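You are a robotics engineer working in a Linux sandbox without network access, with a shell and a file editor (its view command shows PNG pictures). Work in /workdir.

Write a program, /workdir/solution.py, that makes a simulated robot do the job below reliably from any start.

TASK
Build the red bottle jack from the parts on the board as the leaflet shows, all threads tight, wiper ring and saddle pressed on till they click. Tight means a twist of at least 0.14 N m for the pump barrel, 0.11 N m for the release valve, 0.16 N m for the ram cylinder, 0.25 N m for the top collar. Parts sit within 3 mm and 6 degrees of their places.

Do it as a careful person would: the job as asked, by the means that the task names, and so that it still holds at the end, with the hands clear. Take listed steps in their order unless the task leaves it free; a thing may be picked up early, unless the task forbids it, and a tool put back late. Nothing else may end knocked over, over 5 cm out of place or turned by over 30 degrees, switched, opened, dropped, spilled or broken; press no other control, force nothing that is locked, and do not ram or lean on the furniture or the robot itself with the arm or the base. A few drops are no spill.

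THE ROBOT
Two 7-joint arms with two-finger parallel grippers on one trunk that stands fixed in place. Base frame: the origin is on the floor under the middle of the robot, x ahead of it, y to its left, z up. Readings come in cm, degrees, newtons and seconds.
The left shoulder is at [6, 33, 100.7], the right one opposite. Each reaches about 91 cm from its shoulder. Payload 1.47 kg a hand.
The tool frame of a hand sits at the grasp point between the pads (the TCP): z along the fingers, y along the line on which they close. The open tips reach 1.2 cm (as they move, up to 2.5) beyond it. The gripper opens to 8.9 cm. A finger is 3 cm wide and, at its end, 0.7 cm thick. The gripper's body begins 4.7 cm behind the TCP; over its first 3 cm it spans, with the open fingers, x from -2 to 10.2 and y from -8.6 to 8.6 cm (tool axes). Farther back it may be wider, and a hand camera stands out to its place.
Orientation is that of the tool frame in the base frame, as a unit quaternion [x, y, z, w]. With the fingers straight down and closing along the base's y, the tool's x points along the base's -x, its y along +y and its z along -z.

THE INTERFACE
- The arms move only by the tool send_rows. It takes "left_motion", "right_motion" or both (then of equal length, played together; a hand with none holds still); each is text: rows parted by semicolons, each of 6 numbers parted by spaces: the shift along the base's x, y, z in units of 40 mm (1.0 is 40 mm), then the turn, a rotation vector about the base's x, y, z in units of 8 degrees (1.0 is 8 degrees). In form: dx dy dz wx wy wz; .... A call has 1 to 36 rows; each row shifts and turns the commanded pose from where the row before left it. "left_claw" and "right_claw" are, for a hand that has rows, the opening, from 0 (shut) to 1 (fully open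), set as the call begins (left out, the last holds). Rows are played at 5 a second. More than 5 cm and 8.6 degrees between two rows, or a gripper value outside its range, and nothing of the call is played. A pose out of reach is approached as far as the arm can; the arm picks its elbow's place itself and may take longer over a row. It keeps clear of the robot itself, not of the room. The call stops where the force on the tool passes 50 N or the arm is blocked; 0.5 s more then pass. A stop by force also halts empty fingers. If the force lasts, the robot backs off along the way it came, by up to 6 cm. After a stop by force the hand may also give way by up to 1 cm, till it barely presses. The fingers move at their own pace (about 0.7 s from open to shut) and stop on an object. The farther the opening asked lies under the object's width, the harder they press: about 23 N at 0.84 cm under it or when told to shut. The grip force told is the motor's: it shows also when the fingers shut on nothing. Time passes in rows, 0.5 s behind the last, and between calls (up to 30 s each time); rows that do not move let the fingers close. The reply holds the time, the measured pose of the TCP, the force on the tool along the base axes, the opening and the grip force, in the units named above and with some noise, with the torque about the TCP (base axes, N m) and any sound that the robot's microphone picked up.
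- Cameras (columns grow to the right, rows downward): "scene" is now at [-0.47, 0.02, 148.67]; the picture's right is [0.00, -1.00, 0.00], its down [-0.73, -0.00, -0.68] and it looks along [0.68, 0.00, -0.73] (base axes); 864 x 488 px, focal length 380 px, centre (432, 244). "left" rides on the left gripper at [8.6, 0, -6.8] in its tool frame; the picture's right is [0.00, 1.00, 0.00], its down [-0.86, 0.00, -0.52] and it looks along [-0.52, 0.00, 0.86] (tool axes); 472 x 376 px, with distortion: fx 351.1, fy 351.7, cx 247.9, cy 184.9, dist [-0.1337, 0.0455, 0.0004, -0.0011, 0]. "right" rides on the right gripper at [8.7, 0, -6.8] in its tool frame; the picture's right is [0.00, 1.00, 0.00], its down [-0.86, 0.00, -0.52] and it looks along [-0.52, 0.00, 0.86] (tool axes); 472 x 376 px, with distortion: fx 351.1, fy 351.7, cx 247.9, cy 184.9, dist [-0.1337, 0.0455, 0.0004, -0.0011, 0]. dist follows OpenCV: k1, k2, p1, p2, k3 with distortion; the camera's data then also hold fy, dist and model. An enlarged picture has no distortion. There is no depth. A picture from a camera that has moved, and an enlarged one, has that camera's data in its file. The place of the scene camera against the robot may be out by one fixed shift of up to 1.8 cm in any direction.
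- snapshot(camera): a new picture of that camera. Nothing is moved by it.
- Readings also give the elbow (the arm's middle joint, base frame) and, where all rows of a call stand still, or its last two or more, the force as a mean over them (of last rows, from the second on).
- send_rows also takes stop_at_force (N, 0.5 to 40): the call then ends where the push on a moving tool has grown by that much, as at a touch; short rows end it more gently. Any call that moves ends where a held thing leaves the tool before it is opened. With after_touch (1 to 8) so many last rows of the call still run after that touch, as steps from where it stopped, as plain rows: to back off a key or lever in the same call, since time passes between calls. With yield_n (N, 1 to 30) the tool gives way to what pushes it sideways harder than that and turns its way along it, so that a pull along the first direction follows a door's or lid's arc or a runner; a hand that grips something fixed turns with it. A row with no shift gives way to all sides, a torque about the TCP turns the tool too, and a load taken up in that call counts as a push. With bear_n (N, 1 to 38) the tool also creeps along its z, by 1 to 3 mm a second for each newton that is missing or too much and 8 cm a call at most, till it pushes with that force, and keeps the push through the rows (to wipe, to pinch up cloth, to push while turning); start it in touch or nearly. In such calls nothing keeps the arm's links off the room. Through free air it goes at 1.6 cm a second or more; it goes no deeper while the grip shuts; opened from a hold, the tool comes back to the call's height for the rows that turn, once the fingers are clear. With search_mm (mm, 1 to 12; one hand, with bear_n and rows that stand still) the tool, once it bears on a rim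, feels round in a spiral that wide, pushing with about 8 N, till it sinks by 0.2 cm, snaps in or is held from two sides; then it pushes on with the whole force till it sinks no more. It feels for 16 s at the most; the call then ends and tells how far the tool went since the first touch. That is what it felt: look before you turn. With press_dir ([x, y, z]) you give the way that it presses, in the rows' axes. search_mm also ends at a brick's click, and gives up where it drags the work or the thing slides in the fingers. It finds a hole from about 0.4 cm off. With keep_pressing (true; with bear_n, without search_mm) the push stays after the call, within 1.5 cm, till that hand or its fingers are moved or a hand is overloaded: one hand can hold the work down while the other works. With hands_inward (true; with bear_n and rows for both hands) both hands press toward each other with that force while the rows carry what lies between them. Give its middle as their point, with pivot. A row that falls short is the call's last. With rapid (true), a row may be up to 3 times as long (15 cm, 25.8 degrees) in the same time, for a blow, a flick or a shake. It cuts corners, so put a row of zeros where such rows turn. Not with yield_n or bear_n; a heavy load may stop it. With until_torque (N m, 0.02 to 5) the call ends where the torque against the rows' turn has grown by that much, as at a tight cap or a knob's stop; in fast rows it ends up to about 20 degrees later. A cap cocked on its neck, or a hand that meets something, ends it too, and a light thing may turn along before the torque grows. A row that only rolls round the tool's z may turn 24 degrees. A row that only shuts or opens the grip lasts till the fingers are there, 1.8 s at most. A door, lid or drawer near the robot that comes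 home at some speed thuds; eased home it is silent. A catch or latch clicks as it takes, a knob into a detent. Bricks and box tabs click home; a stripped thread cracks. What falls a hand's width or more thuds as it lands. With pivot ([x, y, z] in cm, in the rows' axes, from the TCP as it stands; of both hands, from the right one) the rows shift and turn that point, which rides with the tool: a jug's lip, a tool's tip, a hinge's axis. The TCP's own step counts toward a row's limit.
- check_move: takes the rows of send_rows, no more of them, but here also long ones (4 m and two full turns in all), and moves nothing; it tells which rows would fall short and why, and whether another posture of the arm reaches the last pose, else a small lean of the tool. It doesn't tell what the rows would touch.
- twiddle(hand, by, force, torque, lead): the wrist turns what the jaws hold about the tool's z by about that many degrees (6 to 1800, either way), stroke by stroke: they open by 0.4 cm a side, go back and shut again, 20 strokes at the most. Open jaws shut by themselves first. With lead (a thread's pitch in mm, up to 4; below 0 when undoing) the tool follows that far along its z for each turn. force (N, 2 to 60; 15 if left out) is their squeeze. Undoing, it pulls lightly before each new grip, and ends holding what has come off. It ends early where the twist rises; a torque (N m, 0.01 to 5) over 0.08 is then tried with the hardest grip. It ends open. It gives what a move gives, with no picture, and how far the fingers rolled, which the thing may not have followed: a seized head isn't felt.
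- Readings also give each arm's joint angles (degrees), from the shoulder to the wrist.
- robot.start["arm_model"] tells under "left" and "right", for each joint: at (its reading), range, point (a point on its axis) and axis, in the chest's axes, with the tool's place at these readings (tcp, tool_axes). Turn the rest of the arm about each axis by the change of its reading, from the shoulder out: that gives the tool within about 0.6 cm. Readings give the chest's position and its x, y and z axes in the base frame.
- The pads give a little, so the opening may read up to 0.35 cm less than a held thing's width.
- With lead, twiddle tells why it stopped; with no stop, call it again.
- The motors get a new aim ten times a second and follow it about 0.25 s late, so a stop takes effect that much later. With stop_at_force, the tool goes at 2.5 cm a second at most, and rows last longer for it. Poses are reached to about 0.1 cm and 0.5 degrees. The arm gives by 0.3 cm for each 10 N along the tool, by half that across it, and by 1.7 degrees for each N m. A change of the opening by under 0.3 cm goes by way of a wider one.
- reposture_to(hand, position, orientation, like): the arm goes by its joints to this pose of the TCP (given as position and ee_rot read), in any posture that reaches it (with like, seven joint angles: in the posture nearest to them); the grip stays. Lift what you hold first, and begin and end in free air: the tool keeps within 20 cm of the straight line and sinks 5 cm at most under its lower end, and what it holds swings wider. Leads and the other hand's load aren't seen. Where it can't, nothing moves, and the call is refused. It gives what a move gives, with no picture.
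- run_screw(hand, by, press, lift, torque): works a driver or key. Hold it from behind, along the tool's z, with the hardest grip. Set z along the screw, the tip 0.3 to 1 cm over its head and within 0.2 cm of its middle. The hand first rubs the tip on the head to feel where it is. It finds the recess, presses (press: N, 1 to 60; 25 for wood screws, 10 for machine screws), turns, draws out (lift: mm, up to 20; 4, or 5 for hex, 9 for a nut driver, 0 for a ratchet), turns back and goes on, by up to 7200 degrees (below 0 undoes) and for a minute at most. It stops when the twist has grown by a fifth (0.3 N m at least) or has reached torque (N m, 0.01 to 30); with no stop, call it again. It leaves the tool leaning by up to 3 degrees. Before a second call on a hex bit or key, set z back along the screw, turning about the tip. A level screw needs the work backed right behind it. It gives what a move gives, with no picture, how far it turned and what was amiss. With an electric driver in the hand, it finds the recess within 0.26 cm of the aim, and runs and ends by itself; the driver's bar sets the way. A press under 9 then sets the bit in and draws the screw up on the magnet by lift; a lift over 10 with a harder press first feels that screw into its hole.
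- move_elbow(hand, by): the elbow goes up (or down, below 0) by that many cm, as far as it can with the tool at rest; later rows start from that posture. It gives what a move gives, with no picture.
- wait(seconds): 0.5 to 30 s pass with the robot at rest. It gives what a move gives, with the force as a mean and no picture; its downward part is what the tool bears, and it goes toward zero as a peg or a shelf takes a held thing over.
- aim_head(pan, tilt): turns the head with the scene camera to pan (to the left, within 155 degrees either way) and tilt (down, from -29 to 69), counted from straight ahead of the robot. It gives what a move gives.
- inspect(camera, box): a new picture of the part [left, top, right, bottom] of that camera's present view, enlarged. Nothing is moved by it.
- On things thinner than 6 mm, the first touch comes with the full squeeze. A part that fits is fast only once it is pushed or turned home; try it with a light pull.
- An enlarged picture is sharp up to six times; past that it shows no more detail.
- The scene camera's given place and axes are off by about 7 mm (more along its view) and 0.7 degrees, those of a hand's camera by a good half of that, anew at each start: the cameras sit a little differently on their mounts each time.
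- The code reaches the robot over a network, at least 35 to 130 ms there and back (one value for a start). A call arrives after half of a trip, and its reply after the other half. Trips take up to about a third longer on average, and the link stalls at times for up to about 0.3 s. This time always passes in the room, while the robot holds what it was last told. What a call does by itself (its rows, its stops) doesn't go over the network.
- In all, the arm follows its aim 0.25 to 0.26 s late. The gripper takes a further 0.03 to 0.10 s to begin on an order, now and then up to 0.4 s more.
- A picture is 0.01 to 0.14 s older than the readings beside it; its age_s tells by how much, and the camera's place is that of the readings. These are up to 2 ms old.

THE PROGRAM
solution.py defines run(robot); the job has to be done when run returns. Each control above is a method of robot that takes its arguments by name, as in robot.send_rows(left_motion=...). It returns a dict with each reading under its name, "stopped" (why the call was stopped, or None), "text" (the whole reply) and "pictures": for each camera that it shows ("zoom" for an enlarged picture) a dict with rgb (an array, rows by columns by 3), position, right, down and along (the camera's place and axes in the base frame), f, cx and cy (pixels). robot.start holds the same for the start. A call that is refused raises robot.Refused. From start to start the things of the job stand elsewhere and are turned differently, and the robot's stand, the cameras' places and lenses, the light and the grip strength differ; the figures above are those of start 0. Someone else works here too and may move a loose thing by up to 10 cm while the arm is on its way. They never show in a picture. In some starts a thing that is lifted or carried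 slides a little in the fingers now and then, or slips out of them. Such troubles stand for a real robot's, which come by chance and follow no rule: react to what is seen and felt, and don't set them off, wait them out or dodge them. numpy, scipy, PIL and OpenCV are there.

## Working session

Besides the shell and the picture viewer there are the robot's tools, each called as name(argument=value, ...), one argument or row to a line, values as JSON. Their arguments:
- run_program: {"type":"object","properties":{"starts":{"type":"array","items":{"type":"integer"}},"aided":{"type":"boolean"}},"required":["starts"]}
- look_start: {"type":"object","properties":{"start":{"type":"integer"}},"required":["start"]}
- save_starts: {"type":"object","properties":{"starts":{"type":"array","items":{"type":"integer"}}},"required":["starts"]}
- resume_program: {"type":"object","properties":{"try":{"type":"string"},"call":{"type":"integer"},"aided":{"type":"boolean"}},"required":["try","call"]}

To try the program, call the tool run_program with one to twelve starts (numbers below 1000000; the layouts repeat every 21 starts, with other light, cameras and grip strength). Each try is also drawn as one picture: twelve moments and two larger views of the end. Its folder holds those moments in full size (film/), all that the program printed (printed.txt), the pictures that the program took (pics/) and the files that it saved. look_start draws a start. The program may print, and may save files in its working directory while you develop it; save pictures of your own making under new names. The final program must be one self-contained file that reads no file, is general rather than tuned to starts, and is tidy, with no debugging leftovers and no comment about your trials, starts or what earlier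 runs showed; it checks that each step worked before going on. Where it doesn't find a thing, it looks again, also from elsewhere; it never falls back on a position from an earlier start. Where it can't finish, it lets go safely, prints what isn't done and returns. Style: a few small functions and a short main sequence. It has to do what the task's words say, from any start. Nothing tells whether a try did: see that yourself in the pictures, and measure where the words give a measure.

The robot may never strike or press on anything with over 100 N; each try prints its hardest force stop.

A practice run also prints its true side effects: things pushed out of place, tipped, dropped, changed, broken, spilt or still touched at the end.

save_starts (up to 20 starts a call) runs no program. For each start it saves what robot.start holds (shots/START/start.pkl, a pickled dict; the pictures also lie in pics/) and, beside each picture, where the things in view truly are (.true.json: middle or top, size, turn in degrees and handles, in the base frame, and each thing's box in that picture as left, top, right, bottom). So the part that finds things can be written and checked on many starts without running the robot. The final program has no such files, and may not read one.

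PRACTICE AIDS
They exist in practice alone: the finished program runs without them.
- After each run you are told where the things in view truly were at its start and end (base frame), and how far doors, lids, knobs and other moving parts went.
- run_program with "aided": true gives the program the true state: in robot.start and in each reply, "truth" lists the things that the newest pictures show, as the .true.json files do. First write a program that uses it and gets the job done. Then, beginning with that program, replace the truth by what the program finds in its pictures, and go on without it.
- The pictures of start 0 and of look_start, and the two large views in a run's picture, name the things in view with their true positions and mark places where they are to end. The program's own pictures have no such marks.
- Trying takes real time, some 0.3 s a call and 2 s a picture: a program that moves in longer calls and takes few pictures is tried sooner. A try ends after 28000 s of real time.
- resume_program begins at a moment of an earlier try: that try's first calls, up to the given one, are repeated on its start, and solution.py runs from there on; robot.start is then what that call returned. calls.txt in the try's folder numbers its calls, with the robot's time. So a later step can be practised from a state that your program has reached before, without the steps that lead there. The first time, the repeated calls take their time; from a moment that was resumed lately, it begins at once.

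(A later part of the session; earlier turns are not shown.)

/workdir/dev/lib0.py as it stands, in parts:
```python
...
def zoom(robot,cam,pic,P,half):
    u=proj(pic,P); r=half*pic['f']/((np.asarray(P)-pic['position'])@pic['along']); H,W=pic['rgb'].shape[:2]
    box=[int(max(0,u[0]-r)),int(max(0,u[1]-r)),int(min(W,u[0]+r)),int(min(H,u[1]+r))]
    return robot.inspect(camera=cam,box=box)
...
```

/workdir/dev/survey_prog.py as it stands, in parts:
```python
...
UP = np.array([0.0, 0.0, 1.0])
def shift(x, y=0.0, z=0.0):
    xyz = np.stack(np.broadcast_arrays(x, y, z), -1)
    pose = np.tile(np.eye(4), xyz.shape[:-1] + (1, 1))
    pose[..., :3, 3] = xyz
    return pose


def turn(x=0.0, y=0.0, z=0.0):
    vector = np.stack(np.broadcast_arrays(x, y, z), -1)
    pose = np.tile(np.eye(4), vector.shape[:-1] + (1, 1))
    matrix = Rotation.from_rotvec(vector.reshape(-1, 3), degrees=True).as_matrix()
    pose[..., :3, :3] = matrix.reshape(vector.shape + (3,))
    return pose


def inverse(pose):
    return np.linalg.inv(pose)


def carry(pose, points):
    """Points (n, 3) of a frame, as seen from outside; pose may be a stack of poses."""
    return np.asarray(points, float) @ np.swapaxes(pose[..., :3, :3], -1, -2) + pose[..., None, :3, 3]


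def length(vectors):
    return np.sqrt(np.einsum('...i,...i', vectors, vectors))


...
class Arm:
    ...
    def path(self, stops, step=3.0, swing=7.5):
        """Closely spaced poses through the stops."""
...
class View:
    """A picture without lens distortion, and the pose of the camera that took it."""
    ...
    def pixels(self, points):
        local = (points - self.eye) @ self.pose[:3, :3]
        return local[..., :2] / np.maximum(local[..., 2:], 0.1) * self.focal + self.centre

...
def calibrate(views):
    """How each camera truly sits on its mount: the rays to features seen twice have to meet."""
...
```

run_program(
  starts=[11,12,13,14,15,16,17,18,19,20],
  aided=true,
)

```text
start 11: the program ran to its end; ended at 77 s after 74 calls; force stops 0; side effects: none; picture: runs/011_start11/film.png
truly, at the start (base frame, cm): check valve middle [42.0, 16.0, 86.9], turned 2.0 degrees; pump plunger middle [61.7, -10.9, 90.1], turned -23.0 degrees; tank seal middle [49.0, 19.5, 88.9], turned -90.0 degrees; oil tank middle [59.7, 26.0, 92.2], turned 81.0 degrees; ram middle [58.0, -13.8, 94.5], turned -90.0 degrees; pump barrel middle [41.6, 3.2, 88.3], turned 121.0 degrees; release valve middle [48.5, 11.2, 89.4], turned -90.0 degrees; ram cylinder middle [53.6, -15.0, 93.0], turned 16.0 degrees; top collar middle [60.6, -28.6, 88.6], turned -108.0 degrees; wiper ring middle [47.7, 3.5, 89.0], turned -90.0 degrees; saddle middle [66.4, -14.3, 87.1], turned 169.0 degrees; vice jaw middle [40.7, -43.5, 93.0], slid to 0.0 (shut 0.0, open 8.0); jack board middle [53.5, -1.0, 87.7], turned -90.0 degrees; vice screw bar middle [33.3, -43.5, 90.6], turned to 0.0 degrees (shut 0.0, open 200.0); jack base middle [57.0, -1.0, 89.1], turned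 -90.0 degrees
truly, at the end (base frame, cm): check valve middle [42.0, 16.0, 86.9], turned 2.0 degrees; pump plunger middle [61.7, -10.9, 90.1], turned -23.0 degrees; tank seal middle [49.0, 19.5, 88.9], turned -90.0 degrees; oil tank middle [59.7, 26.0, 92.2], turned 81.0 degrees; ram middle [58.0, -13.8, 94.5], turned -90.0 degrees; pump barrel middle [41.6, 3.2, 88.3], turned 121.0 degrees; release valve middle [48.5, 11.2, 89.4], turned -90.0 degrees; ram cylinder middle [53.6, -15.0, 93.0], turned 16.0 degrees; top collar middle [60.6, -28.6, 88.6], turned -108.0 degrees; wiper ring middle [47.7, 3.5, 89.0], turned -90.0 degrees; saddle middle [66.4, -14.3, 87.1], turned 169.0 degrees; vice jaw middle [40.7, -43.5, 93.0], slid to 0.0 (shut 0.0, open 8.0); vice screw bar middle [33.3, -43.5, 90.6], turned to 0.0 degrees (shut 0.0, open 200.0); jack leaflet middle [53.9, 53.4, 99.3], turned -90.0 degrees
truly, parts that move: vice jaw slides from 0 (shut) to 80 (open) mm: 0 at the start, 0 to 0 on the way, 0 at the end; vice screw bar turns from 0 (shut) to 200 (open) degrees: 0 at the start, 0 to 0 on the way, 0 at the end; rag drawer slides from 0 (shut) to 320 (open) mm: 0 at the start, 0 to 0 on the way, 0 at the end
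board score 0.47
[56.1   0.25 88.78] -0.05 6.69

start 12: the program ran to its end; ended at 82 s after 74 calls; force stops 0; side effects: none; picture: runs/011_start12/film.png
truly, at the start (base frame, cm): check valve middle [57.2, 4.2, 88.3], turned 27.0 degrees; pump plunger middle [53.5, -26.7, 86.8], turned 169.0 degrees; tank seal middle [59.0, 24.5, 88.9], turned -90.0 degrees; oil tank middle [70.8, 25.6, 92.2], turned -109.0 degrees; ram middle [68.0, -8.8, 94.5], turned -90.0 degrees; pump barrel middle [66.4, -28.5, 87.1], turned 176.0 degrees; release valve middle [58.5, 16.2, 89.4], turned -90.0 degrees; ram cylinder middle [62.7, 31.0, 93.0], turned 38.0 degrees; top collar middle [63.9, -16.5, 88.6], turned -173.0 degrees; wiper ring middle [57.7, 8.5, 89.0], turned -90.0 degrees; saddle middle [75.7, -15.2, 87.1], turned 88.0 degrees; vice screw bar middle [43.3, -38.5, 90.6], turned to 0.0 degrees (shut 0.0, open 200.0); vice jaw middle [50.7, -38.5, 93.0], slid to 0.0 (shut 0.0, open 8.0); jack board middle [63.5, 4.0, 87.7], turned -90.0 degrees; jack base middle [67.0, 4.0, 89.1], turned -90.0 degrees
truly, at the end (base frame, cm): check valve middle [57.2, 4.2, 88.3], turned 27.0 degrees; pump plunger middle [53.5, -26.7, 86.8], turned 169.0 degrees; tank seal middle [59.0, 24.5, 88.9], turned -90.0 degrees; oil tank middle [70.8, 25.6, 92.2], turned -109.0 degrees; ram middle [68.0, -8.8, 94.5], turned -90.0 degrees; pump barrel middle [66.4, -28.5, 87.1], turned 176.0 degrees; release valve middle [58.5, 16.2, 89.4], turned -90.0 degrees; ram cylinder middle [62.7, 31.0, 93.0], turned 38.0 degrees; top collar middle [63.9, -16.5, 88.6], turned -173.0 degrees; wiper ring middle [57.7, 8.5, 89.0], turned -90.0 degrees; saddle middle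 [75.7, -15.2, 87.1], turned 88.0 degrees; vice screw bar middle [43.3, -38.5, 90.6], turned to 0.0 degrees (shut 0.0, open 200.0); vice jaw middle [50.7, -38.5, 93.0], slid to 0.0 (shut 0.0, open 8.0); jack leaflet middle [63.5, 57.9, 99.3], turned -86.0 degrees
truly, parts that move: vice screw bar turns from 0 (shut) to 200 (open) degrees: 0 at the start, 0 to 0 on the way, 0 at the end; vice jaw slides from 0 (shut) to 80 (open) mm: 0 at the start, 0 to 0 on the way, 0 at the end; rag drawer slides from 0 (shut) to 320 (open) mm: 0 at the start, 0 to 0 on the way, 0 at the end
board score 0.48
[65.99  3.02 88.63] 0.05 6.68

start 13: the program ran to its end; ended at 83 s after 74 calls; force stops 0; side effects: none; picture: runs/011_start13/film.png
truly, at the start (base frame, cm): check valve middle [70.3, -0.1, 86.8], turned -90.0 degrees; pump plunger middle [49.9, -25.6, 88.7], turned 141.0 degrees; tank seal middle [54.0, 24.5, 88.9], turned -90.0 degrees; oil tank middle [77.4, 22.9, 88.7], turned 85.0 degrees; ram middle [63.0, -8.8, 94.5], turned -90.0 degrees; pump barrel middle [59.9, 14.0, 89.7], turned 12.0 degrees; release valve middle [53.5, 16.2, 89.4], turned -90.0 degrees; ram cylinder middle [46.6, 16.7, 91.6], turned 130.0 degrees; top collar middle [67.2, -22.6, 88.6], turned -47.0 degrees; wiper ring middle [52.7, 8.5, 89.0], turned -90.0 degrees; saddle middle [47.0, 0.2, 87.1], turned 78.0 degrees; vice jaw middle [45.7, -38.5, 93.0], slid to 0.0 (shut 0.0, open 8.0); vice screw bar middle [38.3, -38.5, 90.6], turned to 0.0 degrees (shut 0.0, open 200.0); jack board middle [58.5, 4.0, 87.7], turned -90.0 degrees; jack base middle [62.0, 4.0, 89.1], turned -90.0 degrees
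truly, at the end (base frame, cm): check valve middle [70.3, -0.1, 86.8], turned -90.0 degrees; pump plunger middle [49.9, -25.6, 88.7], turned 141.0 degrees; tank seal middle [54.0, 24.5, 88.9], turned -90.0 degrees; oil tank middle [77.4, 22.9, 88.7], turned 85.0 degrees; ram middle [63.0, -8.8, 94.5], turned -90.0 degrees; pump barrel middle [59.9, 14.0, 89.7], turned 12.0 degrees; release valve middle [53.5, 16.2, 89.4], turned -90.0 degrees; ram cylinder middle [46.6, 16.7, 91.6], turned 130.0 degrees; top collar middle [67.2, -22.6, 88.6], turned -47.0 degrees; wiper ring middle [52.7, 8.5, 89.0], turned -90.0 degrees; saddle middle [47.0, 0.2, 87.1], turned 78.0 degrees; vice screw bar middle [38.3, -38.5, 90.6], turned to 0.0 degrees (shut 0.0, open 200.0); vice jaw middle [45.7, -38.5, 93.0], slid to 0.0 (shut 0.0, open 8.0); jack leaflet middle [57.2, 60.8, 99.3], turned -91.0 degrees
truly, parts that move: vice jaw slides from 0 (shut) to 80 (open) mm: 0 at the start, 0 to 0 on the way, 0 at the end; vice screw bar turns from 0 (shut) to 200 (open) degrees: 0 at the start, 0 to 0 on the way, 0 at the end
board score 0.48
[61.69  3.87 90.06] -0.4 7.51

start 14: the program ran to its end; ended at 84 s after 74 calls; force stops 0; side effects: none; picture: runs/011_start14/film.png
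truly, at the start (base frame, cm): check valve middle [57.7, -21.0, 88.3], turned -47.0 degrees; pump plunger middle [60.3, -33.4, 90.1], turned 180.0 degrees; tank seal middle [54.0, 9.5, 88.9], turned -90.0 degrees; oil tank middle [67.4, 10.3, 92.2], turned -164.0 degrees; ram middle [63.0, -23.8, 94.5], turned -90.0 degrees; pump barrel middle [46.7, -37.5, 88.3], turned -112.0 degrees; release valve middle [53.5, 1.2, 89.4], turned -90.0 degrees; ram cylinder middle [46.8, -5.2, 91.6], turned 105.0 degrees; top collar middle [66.4, -37.6, 88.6], turned 123.0 degrees; wiper ring middle [52.7, -6.5, 89.0], turned -90.0 degrees; saddle middle [50.4, -17.0, 88.5], turned -73.0 degrees; vice screw bar middle [38.3, -53.5, 90.6], turned to 0.0 degrees (shut 0.0, open 200.0); vice jaw middle [45.7, -53.5, 93.0], slid to 0.0 (shut 0.0, open 8.0); jack board middle [58.5, -11.0, 87.7], turned -90.0 degrees; jack base middle [62.0, -11.0, 89.1], turned -90.0 degrees; tool drawer middle [63.3, 13.7, 75.3], slid to 0.0 (shut 0.0, open 32.0)
truly, at the end (base frame, cm): check valve middle [57.7, -21.0, 88.3], turned -47.0 degrees; pump plunger middle [60.3, -33.4, 90.1], turned 180.0 degrees; tank seal middle [54.0, 9.5, 88.9], turned -90.0 degrees; oil tank middle [67.4, 10.3, 92.2], turned -164.0 degrees; ram middle [63.0, -23.8, 94.5], turned -90.0 degrees; pump barrel middle [46.7, -37.5, 88.3], turned -112.0 degrees; release valve middle [53.5, 1.2, 89.4], turned -90.0 degrees; ram cylinder middle [46.8, -5.2, 91.6], turned 105.0 degrees; top collar middle [66.4, -37.6, 88.6], turned 123.0 degrees; wiper ring middle [52.7, -6.5, 89.0], turned -90.0 degrees; saddle middle [50.4, -17.0, 88.5], turned -73.0 degrees; vice screw bar middle [38.3, -53.5, 90.6], turned to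 0.0 degrees (shut 0.0, open 200.0); vice jaw middle [45.7, -53.5, 93.0], slid to 0.0 (shut 0.0, open 8.0); jack leaflet middle [57.1, 42.4, 99.3], turned -92.0 degrees
truly, parts that move: vice screw bar turns from 0 (shut) to 200 (open) degrees: 0 at the start, 0 to 0 on the way, 0 at the end; vice jaw slides from 0 (shut) to 80 (open) mm: 0 at the start, 0 to 0 on the way, 0 at the end; tool drawer slides from 0 (shut) to 320 (open) mm: 0 at the start, 0 to 0 on the way, 0 at the end; rag drawer slides from 0 (shut) to 320 (open) mm: 0 at the start, 0 to 0 on the way, 0 at the end
board score 0.48
[ 60.65 -10.5   88.5 ] 0.06 7.05

start 15: the program ran to its end; ended at 89 s after 74 calls; force stops 0; side effects: none; picture: runs/011_start15/film.png
truly, at the start (base frame, cm): check valve middle [46.1, 0.7, 86.9], turned 48.0 degrees; pump plunger middle [48.3, -25.0, 88.7], turned -165.0 degrees; tank seal middle [54.0, 24.5, 88.9], turned -90.0 degrees; oil tank middle [66.0, 22.7, 92.2], turned -172.0 degrees; ram middle [63.0, -8.8, 94.5], turned -90.0 degrees; pump barrel middle [56.2, -8.0, 89.7], turned 38.0 degrees; release valve middle [53.5, 16.2, 89.4], turned -90.0 degrees; ram cylinder middle [58.8, 18.0, 93.0], turned 37.0 degrees; top collar middle [68.6, -23.7, 88.2], turned -95.0 degrees; wiper ring middle [52.7, 8.5, 89.0], turned -90.0 degrees; saddle middle [60.7, -23.7, 88.5], turned -40.0 degrees; jack leaflet middle [56.7, 58.4, 99.3], turned -90.0 degrees; vice jaw middle [45.7, -38.5, 93.0], slid to 0.0 (shut 0.0, open 8.0); vice screw bar middle [38.3, -38.5, 90.6], turned to 0.0 degrees (shut 0.0, open 200.0)
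truly, at the end (base frame, cm): check valve middle [46.1, 0.7, 86.9], turned 48.0 degrees; pump plunger middle [48.3, -25.0, 88.7], turned -165.0 degrees; tank seal middle [54.0, 24.5, 88.9], turned -90.0 degrees; oil tank middle [66.0, 22.7, 92.2], turned -172.0 degrees; ram middle [63.0, -8.8, 94.5], turned -90.0 degrees; pump barrel middle [56.2, -8.0, 89.7], turned 38.0 degrees; release valve middle [53.5, 16.2, 89.4], turned -90.0 degrees; ram cylinder middle [58.8, 18.0, 93.0], turned 37.0 degrees; top collar middle [68.6, -23.7, 88.2], turned -95.0 degrees; wiper ring middle [52.7, 8.5, 89.0], turned -90.0 degrees; saddle middle [60.7, -23.7, 88.5], turned -40.0 degrees; vice screw bar middle [38.3, -38.5, 90.6], turned to 0.0 degrees (shut 0.0, open 200.0); vice jaw middle [45.7, -38.5, 93.0], slid to 0.0 (shut 0.0, open 8.0); jack leaflet middle [56.7, 58.4, 99.3], turned -90.0 degrees
truly, parts that move: vice jaw slides from 0 (shut) to 80 (open) mm: 0 at the start, 0 to 0 on the way, 0 at the end; vice screw bar turns from 0 (shut) to 200 (open) degrees: 0 at the start, 0 to 0 on the way, 0 at the end
board score 0.47
[60.23  3.33 90.07] -0.17 7.72

start 16: the program ran to its end; ended at 81 s after 74 calls; force stops 0; side effects: none; picture: runs/011_start16/film.png
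truly, at the start (base frame, cm): check valve middle [50.8, 1.0, 86.7], turned -90.0 degrees; pump plunger middle [60.4, -16.3, 90.1], turned -8.0 degrees; tank seal middle [59.0, 9.5, 88.9], turned -90.0 degrees; oil tank middle [72.9, 13.7, 92.2], turned -156.0 degrees; ram middle [68.0, -23.8, 94.5], turned -90.0 degrees; pump barrel middle [76.1, -36.2, 87.1], turned 90.0 degrees; release valve middle [58.5, 1.2, 89.4], turned -90.0 degrees; ram cylinder middle [72.2, 5.8, 93.0], turned -126.0 degrees; top collar middle [69.3, -29.7, 88.6], turned 87.0 degrees; wiper ring middle [57.7, -6.5, 89.0], turned -90.0 degrees; saddle middle [61.1, 21.7, 87.1], turned -119.0 degrees
truly, at the end (base frame, cm): check valve middle [50.8, 1.0, 86.7], turned -90.0 degrees; pump plunger middle [60.4, -16.3, 90.1], turned -8.0 degrees; tank seal middle [59.0, 9.5, 88.9], turned -90.0 degrees; oil tank middle [72.9, 13.7, 92.2], turned -156.0 degrees; ram middle [68.0, -23.8, 94.5], turned -90.0 degrees; pump barrel middle [76.1, -36.2, 87.1], turned 90.0 degrees; release valve middle [58.5, 1.2, 89.4], turned -90.0 degrees; ram cylinder middle [72.2, 5.8, 93.0], turned -126.0 degrees; top collar middle [69.3, -29.7, 88.6], turned 87.0 degrees; wiper ring middle [57.7, -6.5, 89.0], turned -90.0 degrees; saddle middle [61.1, 21.7, 87.1], turned -119.0 degrees; vice screw bar middle [43.3, -53.5, 90.6], turned to 0.0 degrees (shut 0.0, open 200.0); vice jaw middle [50.7, -53.5, 93.0], slid to 0.0 (shut 0.0, open 8.0); jack leaflet middle [63.7, 46.2, 99.3], turned -88.0 degrees
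truly, parts that move: vice screw bar turns from 0 (shut) to 200 (open) degrees: 0 at the start, 0 to 0 on the way, 0 at the end; vice jaw slides from 0 (shut) to 80 (open) mm: 0 at the start, 0 to 0 on the way, 0 at the end; rag drawer slides from 0 (shut) to 320 (open) mm: 0 at the start, 0 to 0 on the way, 0 at the end
board score 0.5
[ 64.94 -10.85  89.2 ] 0.81 6.62

start 17: the program ran to its end; ended at 81 s after 74 calls; force stops 0; side effects: none; picture: runs/011_start17/film.png
truly, at the start (base frame, cm): check valve middle [70.7, -27.9, 86.9], turned -151.0 degrees; pump plunger middle [67.4, -10.4, 90.1], turned -132.0 degrees; tank seal middle [54.0, 19.5, 88.9], turned -90.0 degrees; oil tank middle [73.8, 18.1, 88.7], turned 69.0 degrees; ram middle [63.0, -13.8, 94.5], turned -90.0 degrees; pump barrel middle [47.2, -27.2, 88.3], turned 106.0 degrees; release valve middle [53.5, 11.2, 89.4], turned -90.0 degrees; ram cylinder middle [54.0, 26.2, 93.0], turned -109.0 degrees; top collar middle [61.9, -30.4, 88.2], turned 148.0 degrees; wiper ring middle [52.7, 3.5, 89.0], turned -90.0 degrees; saddle middle [50.2, -2.9, 88.5], turned 86.0 degrees; jack board middle [58.5, -1.0, 87.7], turned -90.0 degrees; jack base middle [62.0, -1.0, 89.1], turned -90.0 degrees; vice jaw middle [45.7, -43.5, 93.0], slid to 0.0 (shut 0.0, open 8.0); vice screw bar middle [38.3, -43.5, 90.6], turned to 0.0 degrees (shut 0.0, open 200.0)
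truly, at the end (base frame, cm): check valve middle [70.7, -27.9, 86.9], turned -151.0 degrees; pump plunger middle [67.4, -10.4, 90.1], turned -132.0 degrees; tank seal middle [54.0, 19.5, 88.9], turned -90.0 degrees; oil tank middle [73.8, 18.1, 88.7], turned 69.0 degrees; ram middle [63.0, -13.8, 94.5], turned -90.0 degrees; pump barrel middle [47.2, -27.2, 88.3], turned 106.0 degrees; release valve middle [53.5, 11.2, 89.4], turned -90.0 degrees; ram cylinder middle [54.0, 26.2, 93.0], turned -109.0 degrees; top collar middle [61.9, -30.4, 88.2], turned 148.0 degrees; wiper ring middle [52.7, 3.5, 89.0], turned -90.0 degrees; saddle middle [50.2, -2.9, 88.5], turned 86.0 degrees; vice screw bar middle [38.3, -43.5, 90.6], turned to 0.0 degrees (shut 0.0, open 200.0); vice jaw middle [45.7, -43.5, 93.0], slid to 0.0 (shut 0.0, open 8.0); jack leaflet middle [58.0, 56.3, 99.3], turned -91.0 degrees
truly, parts that move: vice jaw slides from 0 (shut) to 80 (open) mm: 0 at the start, 0 to 0 on the way, 0 at the end; vice screw bar turns from 0 (shut) to 200 (open) degrees: 0 at the start, 0 to 0 on the way, 0 at the end; rag drawer slides from 0 (shut) to 320 (open) mm: 0 at the start, 0 to 0 on the way, 0 at the end
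board score 0.48
[60.87 -0.52 88.84] 0.43 7.14

start 18: the program ran to its end; ended at 80 s after 74 calls; force stops 0; side effects: none; picture: runs/011_start18/film.png
truly, at the start (base frame, cm): check valve middle [38.8, 58.5, 88.3], turned -31.0 degrees; pump plunger middle [47.1, 34.4, 88.7], turned -109.0 degrees; tank seal middle [27.9, 62.6, 88.9], turned -45.0 degrees; oil tank middle [43.8, 79.4, 88.7], turned -41.0 degrees; ram middle [57.8, 45.4, 94.5], turned -45.0 degrees; pump barrel middle [46.4, 40.9, 89.7], turned 89.0 degrees; release valve middle [33.4, 56.4, 89.4], turned -45.0 degrees; ram cylinder middle [37.0, 43.3, 91.6], turned 168.0 degrees; top collar middle [63.1, 22.5, 88.2], turned 112.0 degrees; wiper ring middle [38.3, 50.3, 89.0], turned -45.0 degrees; saddle middle [70.0, 28.2, 87.1], turned 153.0 degrees; vice screw bar middle [61.4, 6.9, 90.6], turned to 0.0 degrees (shut 0.0, open 200.0); jack board middle [45.6, 51.3, 87.7], turned -45.0 degrees; jack base middle [48.1, 53.7, 89.1], turned -45.0 degrees; vice jaw middle [66.6, 12.2, 93.0], slid to 0.0 (shut 0.0, open 8.0)
truly, at the end (base frame, cm): check valve middle [38.8, 58.5, 88.3], turned -31.0 degrees; pump plunger middle [47.1, 34.4, 88.7], turned -109.0 degrees; tank seal middle [27.9, 62.6, 88.9], turned -45.0 degrees; oil tank middle [43.8, 79.4, 88.7], turned -41.0 degrees; ram middle [57.8, 45.4, 94.5], turned -45.0 degrees; pump barrel middle [46.4, 40.9, 89.7], turned 89.0 degrees; release valve middle [33.4, 56.4, 89.4], turned -45.0 degrees; ram cylinder middle [37.0, 43.3, 91.6], turned 168.0 degrees; top collar middle [63.1, 22.5, 88.2], turned 112.0 degrees; wiper ring middle [38.3, 50.3, 89.0], turned -45.0 degrees; saddle middle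 [70.0, 28.2, 87.1], turned 153.0 degrees; jack leaflet middle [9.4, 88.2, 99.3], turned -50.0 degrees
truly, parts that move: vice screw bar turns from 0 (shut) to 200 (open) degrees: 0 at the start, 0 to 0 on the way, 0 at the end; vice jaw slides from 0 (shut) to 80 (open) mm: 0 at the start, 0 to 0 on the way, 0 at the end; tool drawer slides from 0 (shut) to 320 (open) mm: 0 at the start, 0 to 0 on the way, 0 at the end; rag drawer slides from 0 (shut) to 320 (open) mm: 0 at the start, 0 to 0 on the way, 0 at the end
board score 0.48
[49.3  51.9  89.95] 44.45 6.59

start 19: the program ran to its end; ended at 84 s after 74 calls; force stops 0; side effects: none; picture: runs/011_start19/film.png
truly, at the start (base frame, cm): check valve middle [70.5, -22.8, 88.3], turned 1.0 degrees; pump plunger middle [61.8, -18.6, 90.1], turned -15.0 degrees; tank seal middle [59.0, 24.5, 88.9], turned -90.0 degrees; oil tank middle [81.0, 26.1, 88.7], turned -100.0 degrees; ram middle [68.0, -8.8, 94.5], turned -90.0 degrees; pump barrel middle [59.4, -23.0, 89.7], turned 10.0 degrees; release valve middle [58.5, 16.2, 89.4], turned -90.0 degrees; ram cylinder middle [51.8, 28.0, 91.6], turned 79.0 degrees; top collar middle [59.2, -8.6, 88.6], turned -96.0 degrees; wiper ring middle [57.7, 8.5, 89.0], turned -90.0 degrees; saddle middle [56.2, 1.7, 88.5], turned -113.0 degrees; vice screw bar middle [43.3, -38.5, 90.6], turned to 0.0 degrees (shut 0.0, open 200.0); vice jaw middle [50.7, -38.5, 93.0], slid to 0.0 (shut 0.0, open 8.0); jack board middle [63.5, 4.0, 87.7], turned -90.0 degrees
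truly, at the end (base frame, cm): check valve middle [70.5, -22.8, 88.3], turned 1.0 degrees; pump plunger middle [61.8, -18.6, 90.1], turned -15.0 degrees; tank seal middle [59.0, 24.5, 88.9], turned -90.0 degrees; oil tank middle [81.0, 26.1, 88.7], turned -100.0 degrees; ram middle [68.0, -8.8, 94.5], turned -90.0 degrees; pump barrel middle [59.4, -23.0, 89.7], turned 10.0 degrees; release valve middle [58.5, 16.2, 89.4], turned -90.0 degrees; ram cylinder middle [51.8, 28.0, 91.6], turned 79.0 degrees; top collar middle [59.2, -8.6, 88.6], turned -96.0 degrees; wiper ring middle [57.7, 8.5, 89.0], turned -90.0 degrees; saddle middle [56.2, 1.7, 88.5], turned -113.0 degrees; vice screw bar middle [43.3, -38.5, 90.6], turned to 0.0 degrees (shut 0.0, open 200.0); vice jaw middle [50.7, -38.5, 93.0], slid to 0.0 (shut 0.0, open 8.0); jack leaflet middle [64.0, 58.1, 99.3], turned -89.0 degrees
truly, parts that move: vice screw bar turns from 0 (shut) to 200 (open) degrees: 0 at the start, 0 to 0 on the way, 0 at the end; vice jaw slides from 0 (shut) to 80 (open) mm: 0 at the start, 0 to 0 on the way, 0 at the end; rag drawer slides from 0 (shut) to 320 (open) mm: 0 at the start, 0 to 0 on the way, 0 at the end
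board score 0.48
[66.19  3.41 88.48] -0.31 6.05

start 20: the program ran to its end; ended at 81 s after 74 calls; force stops 0; side effects: none; picture: runs/011_start20/film.png
truly, at the start (base frame, cm): check valve middle [65.1, -17.8, 88.3], turned -171.0 degrees; pump plunger middle [51.2, -12.1, 88.7], turned 145.0 degrees; tank seal middle [59.0, 29.5, 88.9], turned -90.0 degrees; oil tank middle [72.2, 27.9, 92.2], turned -67.0 degrees; ram middle [68.0, -3.8, 94.5], turned -90.0 degrees; pump barrel middle [54.3, -0.6, 89.7], turned -25.0 degrees; release valve middle [58.5, 21.2, 89.4], turned -90.0 degrees; ram cylinder middle [72.2, 19.2, 93.0], turned -112.0 degrees; top collar middle [70.8, -10.4, 88.6], turned 85.0 degrees; wiper ring middle [57.7, 13.5, 89.0], turned -90.0 degrees; saddle middle [51.9, 28.7, 87.1], turned 131.0 degrees; vice screw bar middle [43.3, -33.5, 90.6], turned to 0.0 degrees (shut 0.0, open 200.0); vice jaw middle [50.8, -33.5, 93.0], slid to 0.0 (shut 0.0, open 8.0); jack board middle [63.5, 9.0, 87.7], turned -90.0 degrees; jack base middle [67.0, 9.0, 89.1], turned -90.0 degrees
truly, at the end (base frame, cm): check valve middle [65.1, -17.8, 88.3], turned -171.0 degrees; pump plunger middle [51.2, -12.1, 88.7], turned 145.0 degrees; tank seal middle [59.0, 29.5, 88.9], turned -90.0 degrees; oil tank middle [72.2, 27.9, 92.2], turned -67.0 degrees; ram middle [68.0, -3.8, 94.5], turned -90.0 degrees; pump barrel middle [54.3, -0.6, 89.7], turned -25.0 degrees; release valve middle [58.5, 21.2, 89.4], turned -90.0 degrees; ram cylinder middle [72.2, 19.2, 93.0], turned -112.0 degrees; top collar middle [70.8, -10.4, 88.6], turned 85.0 degrees; wiper ring middle [57.7, 13.5, 89.0], turned -90.0 degrees; saddle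 middle [51.9, 28.7, 87.1], turned 131.0 degrees; vice screw bar middle [43.3, -33.5, 90.6], turned to 0.0 degrees (shut 0.0, open 200.0); vice jaw middle [50.8, -33.5, 93.0], slid to 0.0 (shut 0.0, open 8.0); jack leaflet middle [62.1, 61.2, 99.3], turned -89.0 degrees
truly, parts that move: vice screw bar turns from 0 (shut) to 200 (open) degrees: 0 at the start, 0 to 0 on the way, 0 at the end; vice jaw slides from 0 (shut) to 80 (open) mm: 0 at the start, 0 to 0 on the way, 0 at the end; rag drawer slides from 0 (shut) to 320 (open) mm: 0 at the start, 0 to 0 on the way, 0 at the end
board score 0.49
[66.74  9.37 89.08] 0.06 6.39
```

```bash
cd /workdir && du -sh runs && df -h . | tail -1 && mkdir -p dev/data && for s in $(seq 0 20); do cp runs/01[01]_start$s/survey.pkl dev/data/s$s.pkl; done; ls dev/data | wc -l
```

```text
701M	runs
/dev/vda        252G  2.2G   80G   3% /
21
```

```bash
cd /workdir && rm -f runs/0*/survey.pkl.bak
cat > dev/off.py <<'E'
import sys,os,glob
for f in sorted(glob.glob('/workdir/dev/src/*.py')): exec(compile(open(f).read(),f,'exec'))
BASE={0:(57,4),5:(57,4),1:(62,-1),17:(62,-1),2:(62,9),7:(62,9),3:(67,-11),4:(67,-11),16:(67,-11),6:(67,-1),8:(62,-6),9:(67,4),12:(67,4),19:(67,4),10:(62,4),13:(62,4),15:(62,4),11:(57,-1),14:(62,-11),20:(67,9),18:(48.08,53.74)}
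def true_board(s): return shift(*BASE[s%21],87.4)@turn(z=45*(s%21==18))
def load(s,true=True):
    B,log,TR=pickle.load(open(f'/workdir/dev/data/s{s}.pkl','rb'))
    views=[View(c,p) for c,p in log]
    for v in views:v.pose=inverse(B)@v.given
    f=f'/workdir/dev/data/m{s}.pkl'
    if not os.path.exists(f): pickle.dump(calibrate(views),open(f,'wb'))
    M=pickle.load(open(f,'rb'));T=true_board(s)
    for v in views:v.pose=inverse(T if true else B)@v.given@M[v.camera]
    truth={n:(carry(inverse(T),[t['centre']])[0],t.get('tilt'),t.get('yaw')) for n,t in TR.items() if 'centre' in t}
    return views,truth,inverse(B)@T
def save(name,rgb): cv2.imwrite(name,np.ascontiguousarray(np.clip(rgb,0,255).astype('u1')[...,::-1]))
if __name__=='__main__':
    for s in map(int,sys.argv[1:]): load(s)
E
(OMP_NUM_THREADS=1 python dev/off.py $(seq 0 10) > /tmp/a.txt & OMP_NUM_THREADS=1 python dev/off.py $(seq 11 20) > /tmp/b.txt; wait; cat /tmp/a.txt /tmp/b.txt | cut -c1-150)
```

```text
calibration 4320 8853 0.28 [-0.21  0.24  0.58 -0.42  0.12 -0.1   0.48  0.04 -0.33 -0.32 -0.15 -0.18  1.12  1.05  0.9  -0.05  0.33 -0.2 ]
calibration 4385 8891 0.29 [-0.04 -0.17  0.28  0.28 -0.   -0.03 -0.19 -0.16  0.72  0.19 -0.16 -0.16  0.29  0.29  1.15  0.16  0.21 -0.51]
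calibration 4629 9530 0.29 [-0.02 -0.35 -1.19  0.11 -0.04  0.06 -0.16  0.08 -0.11 -0.15  0.17  0.08 -0.43  0.64  0.46 -0.19  0.13 -0.07]
calibration 4421 9007 0.3 [-0.06 -0.07 -1.02  0.52 -0.63  0.28  0.53  0.2  -0.8   0.06  0.04  0.1  -0.17  0.75 -0.08  0.    0.06  0.14]
calibration 4111 9037 0.29 [ 0.32 -0.75 -0.4   0.1  -0.65  0.33  0.28 -0.08  0.09  0.41  0.28  0.29  0.64  1.08 -0.83 -0.41 -0.02  0.07]
calibration 4517 9096 0.3 [ 0.05  0.15 -0.76 -0.27 -0.06 -0.14  0.2   0.28 -0.1  -0.14  0.5   0.56  0.42  0.7   0.2  -0.07  0.08 -0.06]
calibration 5110 9647 0.28 [-0.13  0.02  0.69  0.07 -0.62 -0.34 -0.04  0.1   0.38 -0.34 -0.48  0.42  0.15  1.23  0.18  0.91 -0.32  0.76]
calibration 5336 10869 0.29 [ 0.13 -0.05  0.05  0.08  0.21 -0.12  0.51 -0.01  0.13 -0.04  0.28 -0.18 -0.2   0.62  1.35 -0.27  0.08 -0.43]
calibration 3572 8165 0.3 [ 0.05 -0.28  0.52  0.02 -0.05  0.43  0.04  0.04  0.4  -0.24  0.07 -0.05 -0.44  1.09  0.22  0.35 -0.84 -0.73]
calibration 4311 8906 0.28 [ 0.01 -0.19 -0.66  0.11 -0.16  0.31  0.3  -0.15 -0.93 -0.03  0.35  0.11 -0.44  0.56  0.09  0.08 -0.1  -0.32]
calibration 3410 7741 0.32 [-0.12 -0.05  1.11 -0.22 -0.12  0.3   0.29 -0.23  0.24  0.35 -0.41 -0.27 -0.61  0.12  0.39  0.85  0.03  0.46]
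calibration 4414 9089 0.29 [-0.01  0.44  0.85  0.56  0.26 -0.38 -0.14 -0.58 -0.8  -0.3   0.21  0.22  0.11  0.21  0.44 -0.12  0.81 -0.08]
calibration 4542 9001 0.3 [-0.33 -0.21 -0.3   0.2  -0.45  0.14 -0.04  0.29  0.25  0.09 -0.42  0.49 -0.46  1.08  0.39  0.51 -0.29 -0.28]
calibration 4523 8428 0.29 [-0.03  0.1  -0.53 -0.03 -0.46  0.5   0.03  0.18  0.12  0.02  0.16  0.   -0.77  1.4   0.86 -0.34  0.49 -0.26]
calibration 4436 9349 0.28 [ 0.11 -0.14 -0.28 -0.19 -0.03 -0.15  0.19 -0.37 -0.64 -0.17 -0.36 -0.2  -0.39  0.9   0.03  0.68  0.3   0.21]
calibration 4948 9257 0.29 [-0.01 -0.49  0.13  0.21  0.63  0.08  0.25 -0.    0.26  0.49  0.06  0.24 -0.06  0.37  2.23 -0.35 -0.42 -0.17]
calibration 4490 9159 0.31 [-0.01  0.22 -0.28  0.3   0.1   0.03 -0.09  0.17  0.54 -0.16 -0.39 -0.09  0.39  0.38  1.38  0.27 -0.28  0.37]
calibration 4674 9299 0.28 [-0.04  0.29  0.44 -0.11 -0.46  0.03 -0.15 -0.13 -0.41  0.1  -0.15 -0.09  0.12  0.7   0.84  0.2   0.29  0.11]
calibration 2868 6396 0.3 [-0.01  0.3   0.1  -0.27  0.33  0.62 -1.2   0.79 -0.42 -0.78 -0.53 -0.44]
calibration 4404 8756 0.29 [-0.16 -0.09 -0.45  0.08 -0.3   0.07 -0.15  0.05  0.06 -0.1  -0.06 -0.21 -0.13  0.4   0.94 -0.05 -0.22 -0.31]
calibration 3683 8262 0.29 [-0.21 -0.11 -0.14 -0.12  0.    0.16  0.19  0.2  -0.   -0.23 -0.13 -0.29  0.03  1.03 -0.59 -0.22  0.14 -0.11]
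```

```bash
cd /workdir && cat > dev/st.py <<'E'
from off import *
def fingermask(v):
    m=np.ones(v.rgb.shape[:2],'f4')
    if v.camera!='scene':
        cv2.fillPoly(m,[np.array([[0,290],[70,240],[120,245],[130,300],[100,376],[0,376]]),np.array([[472,262],[425,240],[378,245],[366,300],[395,376],[472,376]])],0)
    return m
def relief(views,cell=.16):
    xs,ys=np.arange(-22,24,cell),np.arange(-48,48,cell)
    layers=[]
    for v in views:
        L=cv2.GaussianBlur(np.log(v.rgb.astype('f4')+12),(0,0),v.focal[0]/length(v.eye)*.09)
        s=v.focal[0]/length(v.eye)*.35
        d=L-cv2.GaussianBlur(L,(0,0),s)
        d/=np.sqrt(cv2.GaussianBlur((d*d).sum(2),(0,0),s)+.02**2)[...,None]
        m=fingermask(v)
        layers.append(np.dstack([d,(d*d).sum(2)])*m[...,None])
    zs=np.r_[np.arange(-1.4,4,.2),np.arange(4,26,.3)]
    best=np.full((len(xs),len(ys)),-1,'f4');H=0*best;vol=[]
    for z in zs:
        tot=np.zeros((len(xs),len(ys),4),'f4')
        for v,l in zip(views,layers):
            K=np.vstack([np.c_[np.diag(v.focal),v.centre],UP])
            M=K@inverse(v.pose)[:3]@np.array([[0,cell,xs[0]],[cell,0,ys[0]],[0,0,z],[0,0,1]])
            tot+=cv2.warpPerspective(l,M,(len(ys),len(xs)),flags=cv2.INTER_LINEAR|cv2.WARP_INVERSE_MAP)
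        e=cv2.GaussianBlur(np.ascontiguousarray(tot[...,3]),(0,0),2)
        a=cv2.GaussianBlur(np.einsum('ijk,ijk->ij',tot[...,:3],tot[...,:3]),(0,0),2)
        vol.append(((a-e)/(e+1))[::2,::2])
    return np.array(vol),zs
if __name__=='__main__':
    out=[]
    for s in map(int,sys.argv[1:]):
        views,truth,_=load(s);t=time.time()
        vol,zs=relief(views[1:]);print(time.time()-t)
        H=zs[vol.argmax(0)];c=vol.max(0)
        col=cv2.applyColorMap((np.sqrt((H+1.4)/20)*255).clip(0,255).astype('u1'),cv2.COLORMAP_TURBO)[...,::-1]*(c>1.5)[...,None]
        out.append(np.hstack([col[::-1,::-1],np.dstack([c[::-1,::-1]*30]*3)]))
    save('/tmp/m.png',cv2.resize(np.vstack(out).astype('f4'),None,fx=3,fy=3,interpolation=0))
E
cd dev && python st.py 6 19
```

```text
5.798912525177002
6.266500473022461
```

View /tmp/m.png

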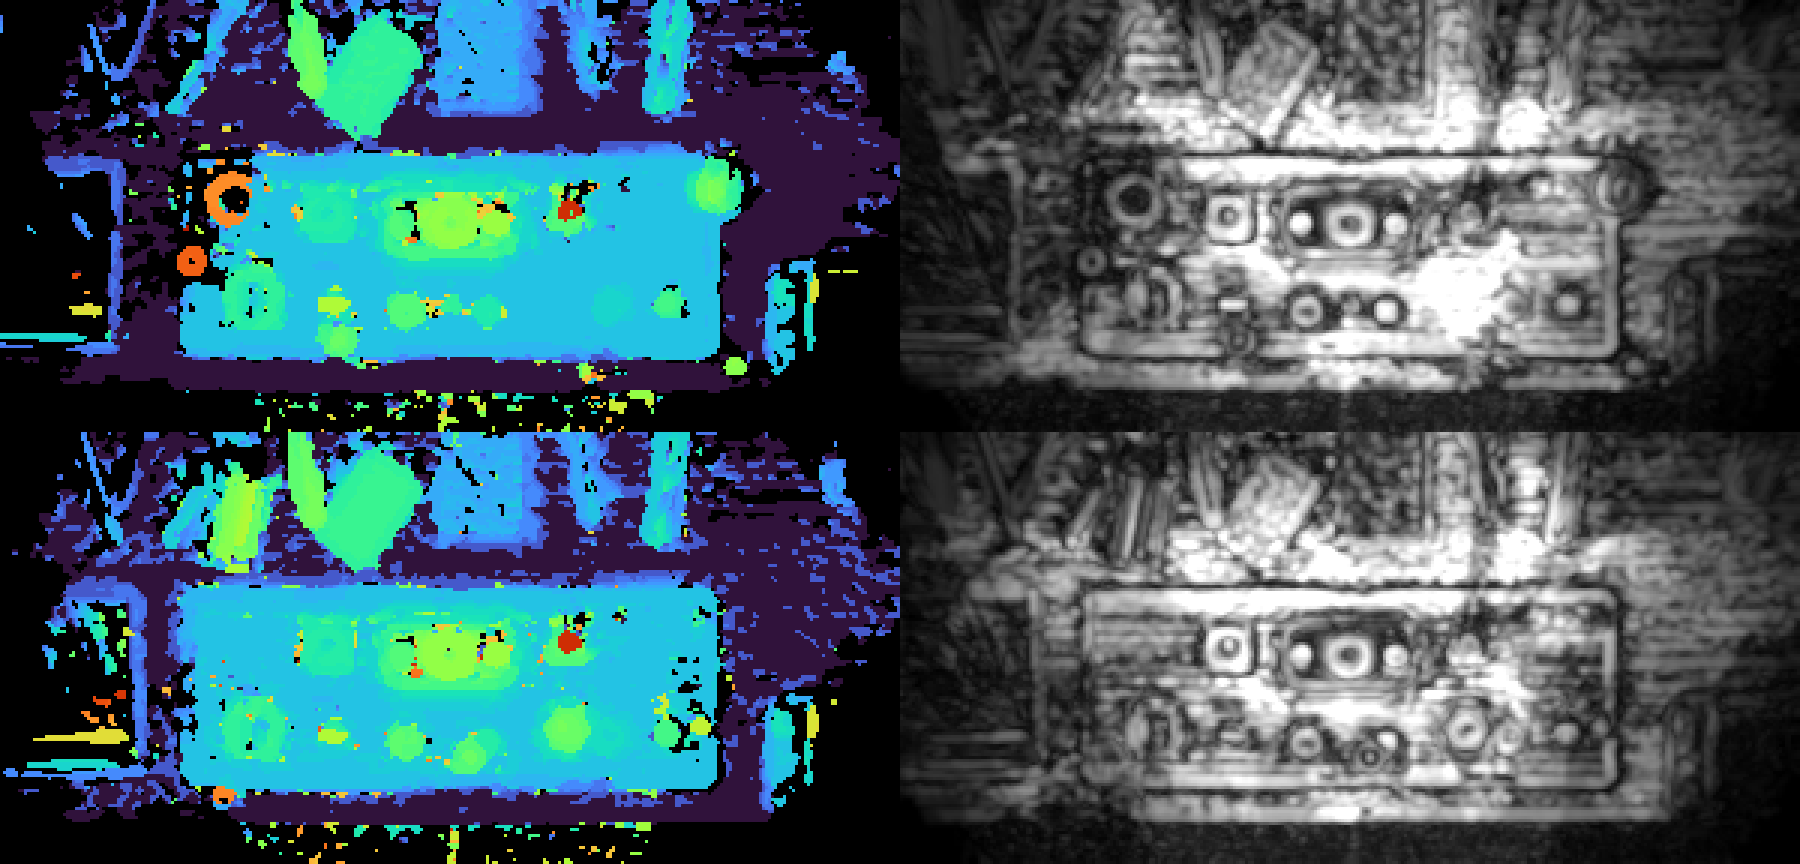

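```bash
cd /workdir/dev && cat > crop.py <<'E'
from off import *
def crops(s,name,half,n=7,size=230):
    views,truth,_=load(s);c=truth[name][0];out=[]
    for v in views[1:]:
        q=v.pixels(c);k=half*v.focal[0]/length(v.eye-c);h,w=v.rgb.shape[:2]
        if k*.6<q[0]<w-k*.6 and k*.6<q[1]<h-k*.6 and (v.camera=='scene' or q[1]<240 or abs(q[0]-245)<110):
            M=np.array([[2*k/size,0,q[0]-k],[0,2*k/size,q[1]-k]]);out.append(cv2.warpAffine(v.rgb,M,(size,size),flags=cv2.INTER_CUBIC|cv2.WARP_INVERSE_MAP))
    out=(out+[0*out[0]]*n)[:n]
    return np.hstack(out)
if __name__=='__main__':
    save('/tmp/m.png',np.vstack([crops(*a) for a in eval(sys.argv[1])]))
E
python crop.py "[(5,'check valve',1.8),(8,'pump barrel',3),(10,'pump plunger',3.5),(13,'saddle',2.4),(16,'saddle',2.4),(10,'saddle',2.4)]"
```

```text
(no output)
```

View /tmp/m.png

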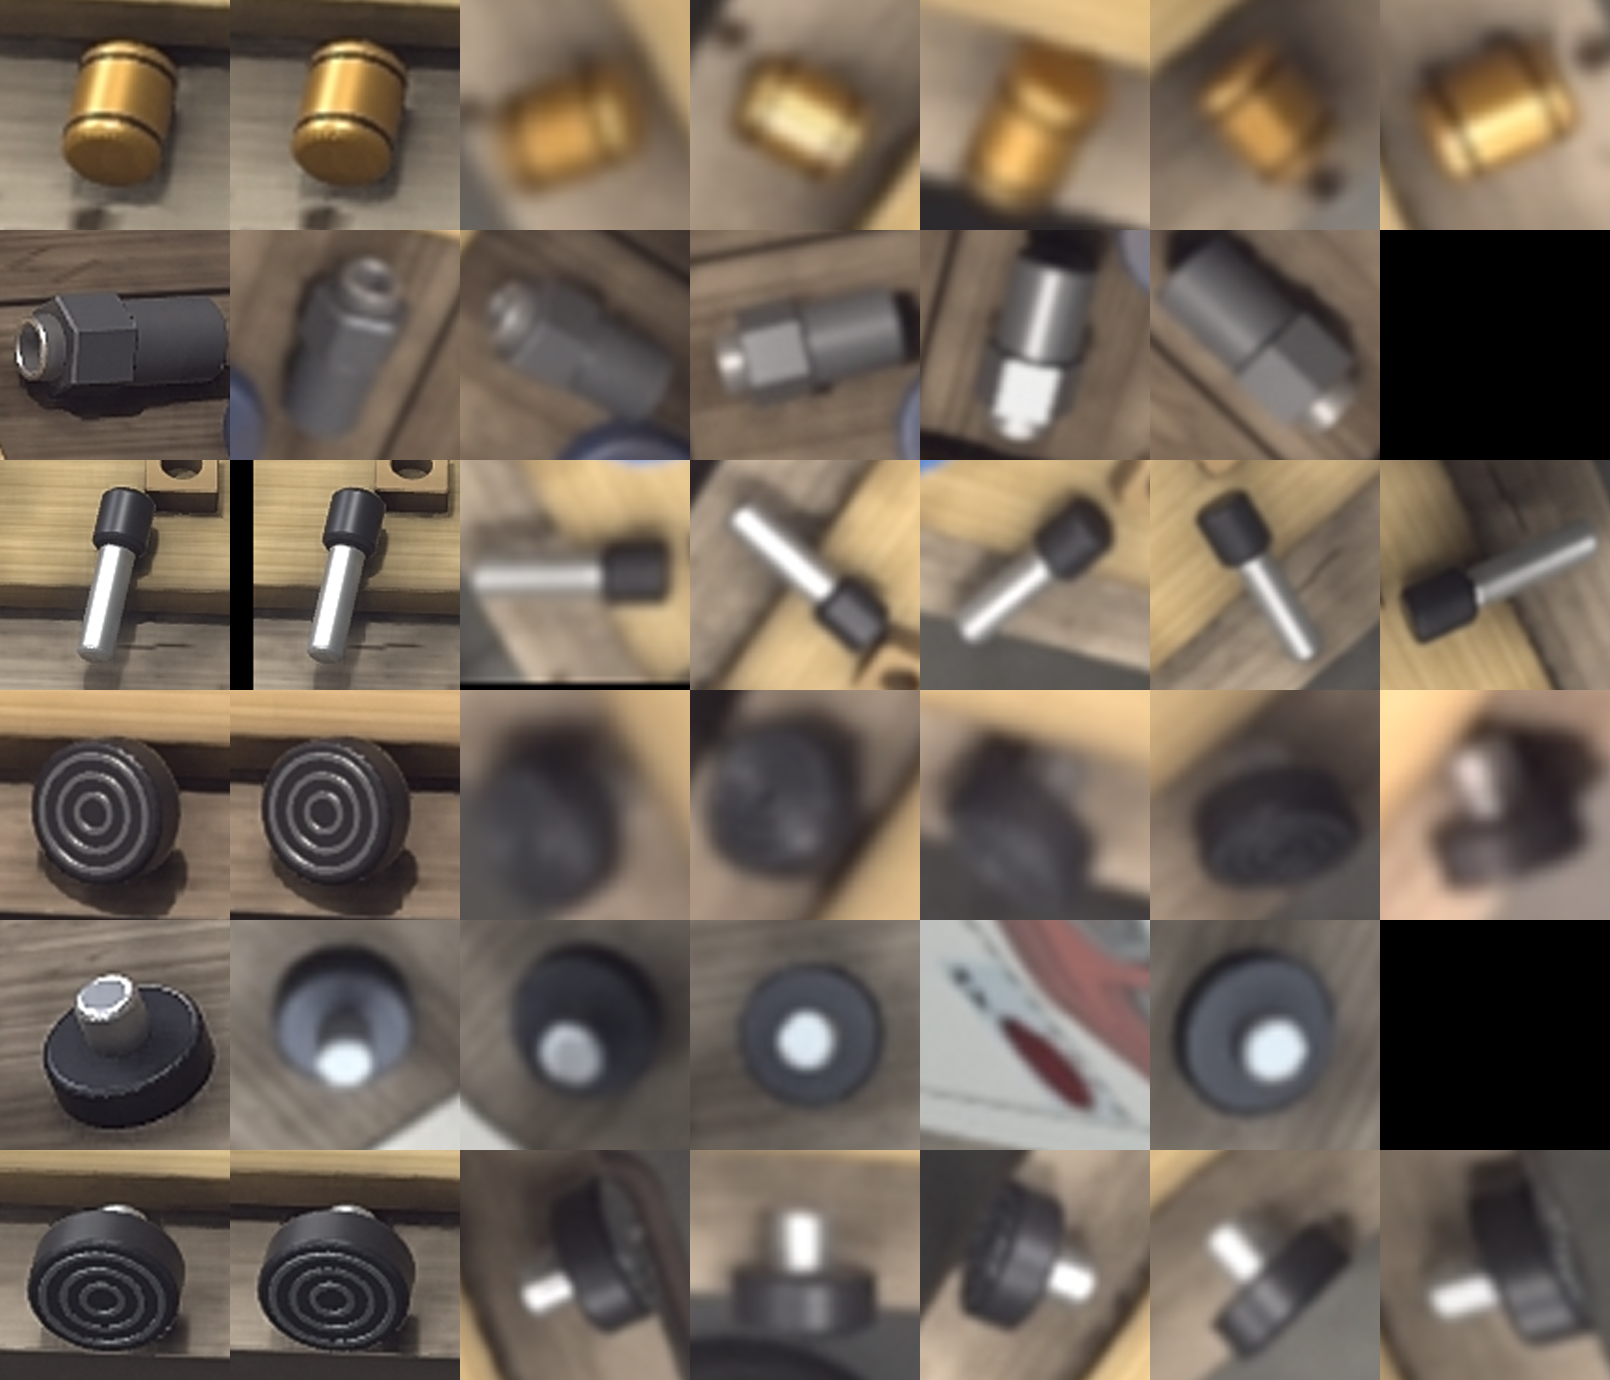

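```bash
cd /workdir/dev && python crop.py "[(5,'tank seal',3.8),(5,'wiper ring',2.6),(5,'release valve',2.8),(6,'top collar',3.8),(3,'ram cylinder',7),(19,'oil tank',7)]" && cp /tmp/m.png /tmp/m1.png; ls ../runs/004_start0/pics/*.png | wc -l; python - <<'E'
from PIL import Image;import glob
print([(f[-12:],Image.open(f).size) for f in sorted(glob.glob('/workdir/runs/004_start0/pics/*zoom.png'))])
E
```

```text
18
[('003_zoom.png', (472, 376)), ('006_zoom.png', (472, 376)), ('008_zoom.png', (472, 376)), ('010_zoom.png', (472, 376)), ('013_zoom.png', (472, 376)), ('015_zoom.png', (472, 376)), ('019_zoom.png', (472, 376)), ('022_zoom.png', (472, 376)), ('024_zoom.png', (472, 376)), ('026_zoom.png', (472, 376)), ('030_zoom.png', (864, 488)), ('031_zoom.png', (864, 488)), ('032_zoom.png', (864, 488)), ('033_zoom.png', (864, 488))]
```

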